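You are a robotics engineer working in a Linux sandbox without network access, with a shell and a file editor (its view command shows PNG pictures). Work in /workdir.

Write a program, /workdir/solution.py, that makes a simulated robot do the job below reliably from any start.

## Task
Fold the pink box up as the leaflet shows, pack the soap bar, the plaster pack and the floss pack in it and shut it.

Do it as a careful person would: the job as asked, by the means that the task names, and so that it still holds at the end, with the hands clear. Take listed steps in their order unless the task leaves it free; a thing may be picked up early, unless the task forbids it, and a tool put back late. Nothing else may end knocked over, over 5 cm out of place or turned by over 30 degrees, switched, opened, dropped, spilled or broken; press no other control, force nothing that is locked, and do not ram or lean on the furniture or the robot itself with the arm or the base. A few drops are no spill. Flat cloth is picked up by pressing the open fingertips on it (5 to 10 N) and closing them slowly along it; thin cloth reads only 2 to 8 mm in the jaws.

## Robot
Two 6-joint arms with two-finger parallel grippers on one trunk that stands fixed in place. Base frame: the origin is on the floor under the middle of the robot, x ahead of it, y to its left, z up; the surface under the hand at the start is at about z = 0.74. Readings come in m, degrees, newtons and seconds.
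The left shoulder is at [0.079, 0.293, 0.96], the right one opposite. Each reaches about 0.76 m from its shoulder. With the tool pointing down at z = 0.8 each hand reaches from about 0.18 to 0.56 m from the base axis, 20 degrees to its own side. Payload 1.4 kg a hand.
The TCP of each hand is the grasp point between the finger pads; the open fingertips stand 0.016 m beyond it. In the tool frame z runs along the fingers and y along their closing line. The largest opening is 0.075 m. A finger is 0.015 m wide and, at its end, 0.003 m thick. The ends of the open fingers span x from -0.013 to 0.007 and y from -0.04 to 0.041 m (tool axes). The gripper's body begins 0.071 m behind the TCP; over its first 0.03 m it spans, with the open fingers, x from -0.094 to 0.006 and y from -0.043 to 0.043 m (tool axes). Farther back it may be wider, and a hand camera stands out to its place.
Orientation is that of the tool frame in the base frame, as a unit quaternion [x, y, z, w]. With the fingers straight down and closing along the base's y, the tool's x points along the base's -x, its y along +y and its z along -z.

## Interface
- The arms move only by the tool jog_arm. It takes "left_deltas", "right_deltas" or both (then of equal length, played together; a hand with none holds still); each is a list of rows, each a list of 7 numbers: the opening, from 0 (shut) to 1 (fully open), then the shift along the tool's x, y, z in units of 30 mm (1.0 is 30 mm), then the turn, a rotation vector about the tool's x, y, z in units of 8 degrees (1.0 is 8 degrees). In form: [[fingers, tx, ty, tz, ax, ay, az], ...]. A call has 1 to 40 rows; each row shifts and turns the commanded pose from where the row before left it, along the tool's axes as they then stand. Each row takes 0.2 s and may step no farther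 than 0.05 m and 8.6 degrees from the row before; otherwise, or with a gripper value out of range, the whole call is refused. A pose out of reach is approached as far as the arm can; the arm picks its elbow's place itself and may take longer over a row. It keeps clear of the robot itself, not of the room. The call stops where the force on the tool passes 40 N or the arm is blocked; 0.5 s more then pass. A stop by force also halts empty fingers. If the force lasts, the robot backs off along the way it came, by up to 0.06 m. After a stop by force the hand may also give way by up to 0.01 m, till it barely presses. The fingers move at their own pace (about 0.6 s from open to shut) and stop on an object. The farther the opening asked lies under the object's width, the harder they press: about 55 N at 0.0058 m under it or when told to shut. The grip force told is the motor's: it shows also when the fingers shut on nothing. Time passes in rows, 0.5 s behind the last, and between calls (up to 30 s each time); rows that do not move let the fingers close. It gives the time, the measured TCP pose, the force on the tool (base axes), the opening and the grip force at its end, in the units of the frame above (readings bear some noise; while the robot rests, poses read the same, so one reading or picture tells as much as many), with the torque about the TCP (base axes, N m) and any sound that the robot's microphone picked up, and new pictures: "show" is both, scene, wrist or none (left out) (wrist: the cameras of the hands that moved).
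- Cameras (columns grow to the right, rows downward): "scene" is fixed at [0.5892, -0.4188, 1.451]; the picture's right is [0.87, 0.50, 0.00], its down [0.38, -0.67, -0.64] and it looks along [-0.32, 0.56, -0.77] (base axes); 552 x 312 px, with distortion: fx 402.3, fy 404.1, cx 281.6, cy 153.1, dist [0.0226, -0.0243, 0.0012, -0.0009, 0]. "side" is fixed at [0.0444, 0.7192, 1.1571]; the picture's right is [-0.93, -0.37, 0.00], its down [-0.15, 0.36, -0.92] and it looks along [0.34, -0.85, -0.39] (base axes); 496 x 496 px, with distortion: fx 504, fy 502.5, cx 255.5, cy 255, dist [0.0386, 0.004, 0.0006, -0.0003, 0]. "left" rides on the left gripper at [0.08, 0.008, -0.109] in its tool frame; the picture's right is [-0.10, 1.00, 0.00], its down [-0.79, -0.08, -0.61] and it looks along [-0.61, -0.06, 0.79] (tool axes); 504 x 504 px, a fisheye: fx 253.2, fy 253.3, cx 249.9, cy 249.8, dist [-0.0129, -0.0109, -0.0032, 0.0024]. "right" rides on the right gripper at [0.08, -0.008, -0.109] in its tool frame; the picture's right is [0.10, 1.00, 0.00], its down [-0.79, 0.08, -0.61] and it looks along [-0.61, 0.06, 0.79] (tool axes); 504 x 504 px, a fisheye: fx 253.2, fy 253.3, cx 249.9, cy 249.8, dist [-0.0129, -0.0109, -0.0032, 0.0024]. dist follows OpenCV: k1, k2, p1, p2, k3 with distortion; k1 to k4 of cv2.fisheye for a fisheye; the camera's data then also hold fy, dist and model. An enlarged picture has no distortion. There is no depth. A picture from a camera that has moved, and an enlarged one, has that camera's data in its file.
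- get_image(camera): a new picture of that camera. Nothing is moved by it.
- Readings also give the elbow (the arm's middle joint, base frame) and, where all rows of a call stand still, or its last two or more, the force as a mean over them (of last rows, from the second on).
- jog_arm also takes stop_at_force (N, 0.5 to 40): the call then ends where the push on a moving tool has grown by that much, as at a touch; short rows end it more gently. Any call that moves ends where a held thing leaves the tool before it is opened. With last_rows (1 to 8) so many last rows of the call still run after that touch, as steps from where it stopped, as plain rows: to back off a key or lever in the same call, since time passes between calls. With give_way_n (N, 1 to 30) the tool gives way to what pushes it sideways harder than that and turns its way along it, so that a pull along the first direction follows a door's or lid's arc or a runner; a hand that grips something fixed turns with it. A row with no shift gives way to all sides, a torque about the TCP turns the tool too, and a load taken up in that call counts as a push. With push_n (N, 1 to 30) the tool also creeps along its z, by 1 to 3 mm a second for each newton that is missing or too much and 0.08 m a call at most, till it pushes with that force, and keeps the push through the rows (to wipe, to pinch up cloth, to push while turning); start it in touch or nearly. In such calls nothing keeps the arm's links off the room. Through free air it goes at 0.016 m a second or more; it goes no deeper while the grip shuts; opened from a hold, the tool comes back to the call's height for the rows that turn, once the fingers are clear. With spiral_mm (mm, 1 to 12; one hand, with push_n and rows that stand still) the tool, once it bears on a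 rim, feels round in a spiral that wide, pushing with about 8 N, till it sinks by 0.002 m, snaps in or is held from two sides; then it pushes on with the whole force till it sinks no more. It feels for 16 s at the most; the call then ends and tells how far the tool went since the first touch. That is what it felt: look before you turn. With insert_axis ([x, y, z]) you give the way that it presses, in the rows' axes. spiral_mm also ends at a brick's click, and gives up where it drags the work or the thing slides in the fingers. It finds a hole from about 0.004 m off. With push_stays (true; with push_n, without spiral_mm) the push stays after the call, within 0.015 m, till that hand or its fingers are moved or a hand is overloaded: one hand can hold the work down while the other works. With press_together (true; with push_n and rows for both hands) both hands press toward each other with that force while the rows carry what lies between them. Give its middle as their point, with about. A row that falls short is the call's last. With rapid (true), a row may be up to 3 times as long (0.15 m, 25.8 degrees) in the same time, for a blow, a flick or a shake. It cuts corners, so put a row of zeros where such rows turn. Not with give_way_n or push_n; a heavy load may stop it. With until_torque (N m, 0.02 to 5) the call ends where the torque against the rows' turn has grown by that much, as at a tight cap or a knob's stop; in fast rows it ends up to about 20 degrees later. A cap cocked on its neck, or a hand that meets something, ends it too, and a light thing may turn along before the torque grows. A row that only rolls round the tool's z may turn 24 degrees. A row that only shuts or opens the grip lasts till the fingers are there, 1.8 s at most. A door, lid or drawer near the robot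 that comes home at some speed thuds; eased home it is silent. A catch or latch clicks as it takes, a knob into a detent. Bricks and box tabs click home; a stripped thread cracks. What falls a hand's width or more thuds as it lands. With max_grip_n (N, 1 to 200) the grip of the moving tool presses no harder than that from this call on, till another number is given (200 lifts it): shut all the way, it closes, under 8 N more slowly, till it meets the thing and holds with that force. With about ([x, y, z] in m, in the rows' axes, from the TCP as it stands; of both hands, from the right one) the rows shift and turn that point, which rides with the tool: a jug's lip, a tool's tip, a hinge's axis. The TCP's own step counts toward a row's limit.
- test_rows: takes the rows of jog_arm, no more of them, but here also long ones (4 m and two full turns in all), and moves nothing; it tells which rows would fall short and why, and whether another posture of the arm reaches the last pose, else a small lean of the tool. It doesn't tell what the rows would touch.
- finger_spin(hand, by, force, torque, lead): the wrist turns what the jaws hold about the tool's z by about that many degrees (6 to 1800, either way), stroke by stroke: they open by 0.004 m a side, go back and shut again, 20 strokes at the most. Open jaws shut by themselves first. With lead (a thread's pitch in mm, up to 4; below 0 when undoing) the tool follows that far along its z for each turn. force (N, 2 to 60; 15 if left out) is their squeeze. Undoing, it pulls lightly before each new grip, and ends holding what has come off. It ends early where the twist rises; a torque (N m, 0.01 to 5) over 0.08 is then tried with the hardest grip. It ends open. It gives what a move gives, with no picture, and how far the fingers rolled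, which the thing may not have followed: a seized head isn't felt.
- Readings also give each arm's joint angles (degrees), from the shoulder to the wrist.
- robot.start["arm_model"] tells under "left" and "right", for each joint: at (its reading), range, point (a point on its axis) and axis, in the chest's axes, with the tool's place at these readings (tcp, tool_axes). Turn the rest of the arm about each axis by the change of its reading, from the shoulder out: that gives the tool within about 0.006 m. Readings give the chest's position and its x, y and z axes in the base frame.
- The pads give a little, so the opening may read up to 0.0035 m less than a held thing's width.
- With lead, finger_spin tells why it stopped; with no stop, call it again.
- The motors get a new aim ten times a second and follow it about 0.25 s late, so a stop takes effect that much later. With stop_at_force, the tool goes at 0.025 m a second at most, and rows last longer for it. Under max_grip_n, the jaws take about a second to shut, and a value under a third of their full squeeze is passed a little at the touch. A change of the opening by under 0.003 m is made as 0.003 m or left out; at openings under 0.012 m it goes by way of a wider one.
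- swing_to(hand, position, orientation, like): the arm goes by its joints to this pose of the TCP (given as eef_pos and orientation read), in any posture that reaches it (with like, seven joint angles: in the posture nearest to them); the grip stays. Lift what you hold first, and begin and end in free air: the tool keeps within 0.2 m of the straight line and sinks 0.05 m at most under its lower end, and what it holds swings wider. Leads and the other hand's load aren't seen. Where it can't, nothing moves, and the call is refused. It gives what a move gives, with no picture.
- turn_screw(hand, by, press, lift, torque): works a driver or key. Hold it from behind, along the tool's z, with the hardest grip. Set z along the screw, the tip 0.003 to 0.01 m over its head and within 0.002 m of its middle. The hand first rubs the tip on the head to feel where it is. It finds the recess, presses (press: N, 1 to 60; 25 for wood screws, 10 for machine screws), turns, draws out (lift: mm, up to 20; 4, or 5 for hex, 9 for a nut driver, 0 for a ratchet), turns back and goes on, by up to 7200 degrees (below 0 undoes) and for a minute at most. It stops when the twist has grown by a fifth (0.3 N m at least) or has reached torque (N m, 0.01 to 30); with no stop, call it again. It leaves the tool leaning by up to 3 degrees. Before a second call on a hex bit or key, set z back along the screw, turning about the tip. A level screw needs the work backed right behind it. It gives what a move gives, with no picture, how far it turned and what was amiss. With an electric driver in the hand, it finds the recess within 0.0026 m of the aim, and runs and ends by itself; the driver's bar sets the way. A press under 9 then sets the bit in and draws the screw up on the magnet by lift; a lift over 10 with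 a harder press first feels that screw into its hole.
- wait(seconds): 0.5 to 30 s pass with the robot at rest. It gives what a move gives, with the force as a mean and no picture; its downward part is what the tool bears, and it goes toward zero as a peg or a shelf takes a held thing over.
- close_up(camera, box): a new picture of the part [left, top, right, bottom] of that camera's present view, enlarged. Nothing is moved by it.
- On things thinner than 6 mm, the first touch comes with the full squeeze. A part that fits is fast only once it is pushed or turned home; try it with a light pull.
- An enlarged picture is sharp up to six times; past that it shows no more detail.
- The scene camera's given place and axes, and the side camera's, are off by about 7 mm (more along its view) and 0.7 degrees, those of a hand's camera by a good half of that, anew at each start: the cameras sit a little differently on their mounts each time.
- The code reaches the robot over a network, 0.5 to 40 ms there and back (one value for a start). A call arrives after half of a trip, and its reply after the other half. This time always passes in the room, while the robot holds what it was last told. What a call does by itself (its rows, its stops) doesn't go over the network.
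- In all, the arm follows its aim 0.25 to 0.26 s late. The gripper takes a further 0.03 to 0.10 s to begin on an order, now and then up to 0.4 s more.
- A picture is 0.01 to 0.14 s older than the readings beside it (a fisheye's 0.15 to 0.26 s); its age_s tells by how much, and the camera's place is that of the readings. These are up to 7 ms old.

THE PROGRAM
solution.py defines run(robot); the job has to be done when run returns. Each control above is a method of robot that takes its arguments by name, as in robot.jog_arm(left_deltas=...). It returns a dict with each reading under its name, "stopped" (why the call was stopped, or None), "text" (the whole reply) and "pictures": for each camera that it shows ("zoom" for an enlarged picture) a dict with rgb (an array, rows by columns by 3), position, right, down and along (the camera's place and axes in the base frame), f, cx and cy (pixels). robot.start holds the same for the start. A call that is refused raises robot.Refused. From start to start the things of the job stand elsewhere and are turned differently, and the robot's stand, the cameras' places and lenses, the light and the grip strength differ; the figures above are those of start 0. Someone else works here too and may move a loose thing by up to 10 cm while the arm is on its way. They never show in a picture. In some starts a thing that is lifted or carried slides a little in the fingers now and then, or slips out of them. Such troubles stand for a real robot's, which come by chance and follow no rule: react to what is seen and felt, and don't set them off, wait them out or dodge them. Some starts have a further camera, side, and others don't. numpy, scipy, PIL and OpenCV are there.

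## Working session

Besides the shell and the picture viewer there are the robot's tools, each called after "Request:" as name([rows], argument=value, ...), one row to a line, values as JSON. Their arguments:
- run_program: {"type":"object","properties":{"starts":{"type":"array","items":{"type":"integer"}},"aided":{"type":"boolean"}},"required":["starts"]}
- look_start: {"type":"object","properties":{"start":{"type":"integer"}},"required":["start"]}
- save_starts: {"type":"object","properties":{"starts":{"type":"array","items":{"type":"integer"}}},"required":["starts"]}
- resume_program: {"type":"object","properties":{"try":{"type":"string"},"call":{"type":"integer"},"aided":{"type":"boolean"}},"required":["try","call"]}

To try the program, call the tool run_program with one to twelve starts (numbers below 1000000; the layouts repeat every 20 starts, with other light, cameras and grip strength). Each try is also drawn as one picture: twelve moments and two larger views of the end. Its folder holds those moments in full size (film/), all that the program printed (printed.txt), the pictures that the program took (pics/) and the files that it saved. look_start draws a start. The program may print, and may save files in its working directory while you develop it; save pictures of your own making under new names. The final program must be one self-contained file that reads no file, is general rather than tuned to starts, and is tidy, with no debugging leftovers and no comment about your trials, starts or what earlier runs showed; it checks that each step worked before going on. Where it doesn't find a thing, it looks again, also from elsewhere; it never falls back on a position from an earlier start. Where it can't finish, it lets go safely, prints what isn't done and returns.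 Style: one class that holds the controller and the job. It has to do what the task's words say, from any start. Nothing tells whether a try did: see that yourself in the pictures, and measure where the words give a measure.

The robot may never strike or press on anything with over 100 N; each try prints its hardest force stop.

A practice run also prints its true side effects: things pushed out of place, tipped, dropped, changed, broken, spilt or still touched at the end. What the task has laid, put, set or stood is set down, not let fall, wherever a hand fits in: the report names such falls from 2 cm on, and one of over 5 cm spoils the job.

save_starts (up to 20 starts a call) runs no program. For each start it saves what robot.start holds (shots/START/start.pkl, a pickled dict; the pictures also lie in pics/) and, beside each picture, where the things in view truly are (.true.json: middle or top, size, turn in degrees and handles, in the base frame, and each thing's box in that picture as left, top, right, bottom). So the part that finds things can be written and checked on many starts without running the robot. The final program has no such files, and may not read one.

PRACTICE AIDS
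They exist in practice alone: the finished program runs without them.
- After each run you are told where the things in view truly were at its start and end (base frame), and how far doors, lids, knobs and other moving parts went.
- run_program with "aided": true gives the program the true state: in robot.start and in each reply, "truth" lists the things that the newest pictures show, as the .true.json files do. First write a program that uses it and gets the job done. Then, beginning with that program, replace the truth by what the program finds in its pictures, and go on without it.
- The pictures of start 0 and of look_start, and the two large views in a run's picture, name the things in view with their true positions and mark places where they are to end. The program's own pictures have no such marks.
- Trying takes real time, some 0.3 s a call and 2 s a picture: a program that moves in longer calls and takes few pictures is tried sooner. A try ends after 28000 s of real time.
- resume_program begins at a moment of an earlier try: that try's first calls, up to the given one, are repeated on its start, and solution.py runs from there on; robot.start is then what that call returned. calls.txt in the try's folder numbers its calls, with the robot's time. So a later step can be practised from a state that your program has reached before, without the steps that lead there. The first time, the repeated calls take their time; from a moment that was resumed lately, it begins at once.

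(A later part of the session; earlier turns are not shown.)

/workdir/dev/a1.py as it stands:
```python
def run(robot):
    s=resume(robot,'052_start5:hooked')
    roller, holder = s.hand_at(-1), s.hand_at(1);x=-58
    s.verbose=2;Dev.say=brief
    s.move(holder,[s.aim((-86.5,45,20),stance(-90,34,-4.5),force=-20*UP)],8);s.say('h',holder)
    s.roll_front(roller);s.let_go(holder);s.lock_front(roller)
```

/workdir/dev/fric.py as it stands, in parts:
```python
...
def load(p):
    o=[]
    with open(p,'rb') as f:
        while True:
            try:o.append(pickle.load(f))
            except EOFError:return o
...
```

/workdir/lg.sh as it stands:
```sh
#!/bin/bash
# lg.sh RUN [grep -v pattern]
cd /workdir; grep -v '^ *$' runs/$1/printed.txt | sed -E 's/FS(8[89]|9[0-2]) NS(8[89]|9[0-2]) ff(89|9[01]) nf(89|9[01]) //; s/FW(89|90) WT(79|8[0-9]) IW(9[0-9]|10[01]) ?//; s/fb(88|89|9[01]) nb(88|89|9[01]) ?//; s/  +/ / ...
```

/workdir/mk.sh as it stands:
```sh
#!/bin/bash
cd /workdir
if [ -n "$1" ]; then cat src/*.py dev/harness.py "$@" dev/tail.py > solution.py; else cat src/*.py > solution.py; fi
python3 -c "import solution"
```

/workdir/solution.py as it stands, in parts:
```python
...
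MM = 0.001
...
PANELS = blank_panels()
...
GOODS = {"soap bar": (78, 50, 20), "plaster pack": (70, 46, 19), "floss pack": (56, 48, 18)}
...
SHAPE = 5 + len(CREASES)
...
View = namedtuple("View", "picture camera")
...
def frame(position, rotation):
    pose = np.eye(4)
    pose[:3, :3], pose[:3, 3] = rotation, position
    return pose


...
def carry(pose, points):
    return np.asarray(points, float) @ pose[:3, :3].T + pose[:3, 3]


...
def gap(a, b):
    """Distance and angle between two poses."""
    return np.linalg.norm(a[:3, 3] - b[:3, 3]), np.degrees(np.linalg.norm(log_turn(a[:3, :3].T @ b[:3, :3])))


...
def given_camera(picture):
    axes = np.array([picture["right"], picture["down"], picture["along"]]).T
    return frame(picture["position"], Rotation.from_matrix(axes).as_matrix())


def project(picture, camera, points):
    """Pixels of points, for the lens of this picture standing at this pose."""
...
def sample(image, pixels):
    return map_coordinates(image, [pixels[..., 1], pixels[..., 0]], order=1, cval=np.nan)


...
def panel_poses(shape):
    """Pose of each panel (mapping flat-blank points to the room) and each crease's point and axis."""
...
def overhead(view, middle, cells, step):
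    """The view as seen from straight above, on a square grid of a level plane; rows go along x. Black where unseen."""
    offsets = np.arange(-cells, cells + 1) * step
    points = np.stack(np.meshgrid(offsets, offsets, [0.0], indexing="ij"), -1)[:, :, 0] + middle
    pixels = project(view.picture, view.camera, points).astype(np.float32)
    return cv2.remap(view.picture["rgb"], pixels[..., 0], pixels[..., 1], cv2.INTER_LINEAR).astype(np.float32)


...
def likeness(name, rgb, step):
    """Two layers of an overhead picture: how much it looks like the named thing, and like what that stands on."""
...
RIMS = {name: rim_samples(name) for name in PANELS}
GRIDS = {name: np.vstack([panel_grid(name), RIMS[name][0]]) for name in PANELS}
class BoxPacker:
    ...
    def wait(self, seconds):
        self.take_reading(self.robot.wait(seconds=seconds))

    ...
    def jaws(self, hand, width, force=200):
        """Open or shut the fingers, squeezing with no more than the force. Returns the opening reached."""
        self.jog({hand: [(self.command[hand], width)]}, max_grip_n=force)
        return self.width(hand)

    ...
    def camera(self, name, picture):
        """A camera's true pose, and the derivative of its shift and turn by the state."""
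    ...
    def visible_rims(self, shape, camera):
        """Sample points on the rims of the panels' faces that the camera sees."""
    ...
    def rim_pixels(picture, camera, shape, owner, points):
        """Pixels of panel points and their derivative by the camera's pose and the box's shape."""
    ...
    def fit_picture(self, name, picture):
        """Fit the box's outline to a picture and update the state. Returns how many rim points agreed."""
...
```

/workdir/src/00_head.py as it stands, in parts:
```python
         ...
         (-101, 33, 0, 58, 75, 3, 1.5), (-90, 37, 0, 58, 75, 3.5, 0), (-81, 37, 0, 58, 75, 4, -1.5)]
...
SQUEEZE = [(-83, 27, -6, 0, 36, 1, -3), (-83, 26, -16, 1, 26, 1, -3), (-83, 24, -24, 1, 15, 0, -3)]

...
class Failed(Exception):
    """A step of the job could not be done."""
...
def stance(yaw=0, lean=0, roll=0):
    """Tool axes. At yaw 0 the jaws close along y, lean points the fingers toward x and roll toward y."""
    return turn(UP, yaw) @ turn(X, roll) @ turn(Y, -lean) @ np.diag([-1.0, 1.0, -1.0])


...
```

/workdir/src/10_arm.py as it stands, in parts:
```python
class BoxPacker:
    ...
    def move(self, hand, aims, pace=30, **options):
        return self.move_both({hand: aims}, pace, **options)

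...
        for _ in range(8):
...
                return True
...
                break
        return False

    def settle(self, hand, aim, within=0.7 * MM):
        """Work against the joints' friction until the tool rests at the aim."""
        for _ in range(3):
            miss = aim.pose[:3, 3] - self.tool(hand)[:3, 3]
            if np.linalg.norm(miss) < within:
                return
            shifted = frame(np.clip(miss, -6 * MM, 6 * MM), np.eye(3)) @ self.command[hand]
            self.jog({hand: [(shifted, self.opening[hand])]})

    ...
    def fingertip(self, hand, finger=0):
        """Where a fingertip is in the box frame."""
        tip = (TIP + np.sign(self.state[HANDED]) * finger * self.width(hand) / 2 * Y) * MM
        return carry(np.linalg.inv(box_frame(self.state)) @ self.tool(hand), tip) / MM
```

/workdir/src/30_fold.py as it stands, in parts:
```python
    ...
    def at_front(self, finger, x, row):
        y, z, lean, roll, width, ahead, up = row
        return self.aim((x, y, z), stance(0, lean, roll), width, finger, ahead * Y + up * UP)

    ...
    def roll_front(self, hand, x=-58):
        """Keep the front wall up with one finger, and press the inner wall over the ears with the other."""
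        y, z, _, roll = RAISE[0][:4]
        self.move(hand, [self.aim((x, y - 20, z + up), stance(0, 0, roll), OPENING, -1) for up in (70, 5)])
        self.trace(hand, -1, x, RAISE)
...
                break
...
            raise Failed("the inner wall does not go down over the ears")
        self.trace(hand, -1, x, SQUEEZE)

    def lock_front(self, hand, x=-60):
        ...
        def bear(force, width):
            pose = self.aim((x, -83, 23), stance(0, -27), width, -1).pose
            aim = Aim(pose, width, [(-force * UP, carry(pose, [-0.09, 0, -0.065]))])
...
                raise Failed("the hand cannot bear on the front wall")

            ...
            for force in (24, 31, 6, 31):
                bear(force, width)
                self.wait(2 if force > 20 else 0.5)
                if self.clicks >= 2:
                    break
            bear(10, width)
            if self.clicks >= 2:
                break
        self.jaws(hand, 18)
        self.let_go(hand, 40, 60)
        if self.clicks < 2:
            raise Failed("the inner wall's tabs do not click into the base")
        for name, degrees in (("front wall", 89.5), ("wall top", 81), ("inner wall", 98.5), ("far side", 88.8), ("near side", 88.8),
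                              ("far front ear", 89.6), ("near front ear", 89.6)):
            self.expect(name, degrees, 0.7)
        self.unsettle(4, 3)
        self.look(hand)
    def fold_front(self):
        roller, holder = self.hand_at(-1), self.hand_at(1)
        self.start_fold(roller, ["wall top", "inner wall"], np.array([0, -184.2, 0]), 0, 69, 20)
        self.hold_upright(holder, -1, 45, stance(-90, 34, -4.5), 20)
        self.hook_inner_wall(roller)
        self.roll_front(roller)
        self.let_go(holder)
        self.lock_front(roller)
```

```bash
cd /workdir; grep -v '^ *$' runs/056_start5/printed.txt | tail -n +13 | cut -c1-150
```

```text
#255 roll_f R[-95 35][-55 99] w75 g0 F[1 -4 0] b(381 -32 -1 t0) FS74.2 NS92.0 ff94.0 nf94.6 FW65.1 WT10.9 IW49.0  
#256 roll_f R[-89 37][-50 101] w75 g0 F[1 -3 -1] b(381 -32 -1 t0) FS74.2 NS92.0 ff94.0 nf94.6 FW74.1 WT10.9 IW49.0  
#257 roll_f R[-85 35][-45 99] w75 g0 F[-1 -3 -2] b(381 -32 -1 t0) FS74.2 NS92.0 ff94.0 nf94.6 FW80.3 WT10.8 IW49.0  
#258 roll_f R[-81 35][-41 98] w75 g0 F[1 -2 0] b(381 -32 -1 t0) FS74.2 NS92.0 ff94.0 nf94.6 FW85.9 WT10.8 IW49.0  
#259 roll_f R[-82 31][-47 76] w56 g1 F[0 -1 1] b(381 -32 -1 t0) FS74.2 NS92.0 ff94.0 nf94.6 FW86.0 WT11.3 IW54.0  
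#260 roll_f R[-81 32][-43 66] w50 g0 F[2 -3 2] b(381 -32 -1 t0) FS75.0 NS92.0 ff99.4 nf94.6 FW90.7 WT13.8 IW61.2  
#261 roll_f R[-83 37][-42 61] w47 g0 F[-1 -5 9] b(381 -32 -1 t0) FS75.9 NS91.8 ff101.2 nf117.4 FW91.6 WT13.9 IW65.9  
#262 roll_f R[-82 41][-41 58] w44 g0 F[-1 -5 12] b(381 -32 -1 t0) FS76.9 NS91.9 ff102.0 nf123.1 FW91.7 WT14.4 IW69.9  
#263 roll_f R[-81 43][-41 53] w41 g0 F[-2 -4 13] b(381 -31 -1 t0) FS79.7 NS91.9 ff103.1 nf121.9 FW91.7 WT17.9 IW75.6  
#264 roll_f R[-81 46][-41 51] w41 g0 F[0 -5 19] b(381 -31 -1 t0) FS80.8 NS91.9 ff103.7 nf136.3 FW92.0 WT18.7 IW77.6  
#265 roll_f R[-82 48][-41 49] w41 g0 F[0 -2 17] b(381 -31 -1 t0) FS81.9 NS91.9 ff103.5 nf138.9 FW92.1 WT18.7 IW80.8  
#266 roll_f R[-84 45][-43 46] w41 g0 F[0 -2 20] b(381 -31 -1 t0) FS83.1 NS92.0 ff102.5 nf125.7 FW91.7 WT18.7 IW85.1  
#267 roll_f R[-79 34][-37 36] w41 g1 F[-1 -4 15] b(381 -31 -1 t0) FS85.8 NS92.1 ff97.7 nf109.3 FW90.9 WT20.5 IW97.5  
#268 roll_f R[-80 35][-41 36] w39 g18 F[-2 -4 8] b(381 -31 -1 t0) FS85.8 NS92.1 ff96.1 nf106.8 FW90.8 WT13.1 IW107.2  
#269 roll_f R[-80 36][-47 37] w33 g24 F[0 -3 13] b(381 -31 -1 t0) FS84.4 NS92.1 ff92.1 nf103.5 FW90.7 WT7.5 IW116.2  
#270 roll_f R[-80 37][-51 38] w30 g29 F[0 -1 14] b(381 -31 -1 t0) FS84.5 NS92.1 ff91.2 nf101.4 FW90.6 WT6.1 IW120.3  
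#271 roll_f R[-80 37][-55 40] w25 g47 F[1 -2 15] b(381 -31 -1 t0) FS84.7 NS92.2 ff90.5 nf99.3 FW90.7 WT5.7 IW124.4  
#272 roll_f R[-82 37][-60 40] w22 g52 F[0 0 16] b(381 -31 -1 t0) FS85.0 NS92.2 ff90.3 nf97.2 FW90.6 WT9.9 IW125.4  
#273 let_go L[48 20][48 19] w2 g34 F[1 -1 0] b(381 -31 -1 t0) FS85.8 NS92.0 ff90.0 nf94.1 FW90.5 WT18.1 IW127.1  
#274 jaws L[50 19][50 18] w36 g0 F[0 0 0] b(381 -31 -1 t0) FS86.5 NS86.8 ff89.9 nf89.9 FW90.4 WT27.7 IW125.7  
#275 let_go L[74 56][74 54] w36 g0 F[1 -1 0] b(381 -31 -1 t0) FS86.7 NS86.9 ff89.9 nf89.9 FW90.4 WT31.2 IW125.1  
#276 jaws R[-83 29][-71 30] w12 g44 F[-2 -2 0] b(381 -35 -2 t0) FS87.1 NS87.2 ff89.9 nf89.9 FW90.6 WT43.0 IW126.3  stopped in row 1 (right hand): the 
#277 bear R[-86 27][-71 27] w15 g0 F[-2 -2 12] b(382 -37 0 t0) FS87.5 NS87.5 ff90.0 nf90.0 FW90.5 WT48.5 IW119.2  
#278 jaws R[-83 27][-74 27] w10 g17 F[0 0 10] b(384 -35 -2 t0) FS87.7 NS87.7 ff90.0 nf90.0 FW90.6 WT54.5 IW122.4  
#279 bear R[-84 30][-74 30] w9 g5 F[1 0 0] b(383 -34 -1 t0) FS87.9 NS87.9 ff90.0 nf90.0 FW90.5 WT58.9 IW119.5  stopped in row 3 (right hand): the held
#280 bear R[-84 29][-75 29] w9 g5 F[0 0 -1] b(382 -34 0 t0) FS87.9 NS87.9 ff90.0 nf90.0 FW90.5 WT58.8 IW119.5  stopped in row 3 (right hand): the held
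FAILED the hand cannot bear on the front wall
```

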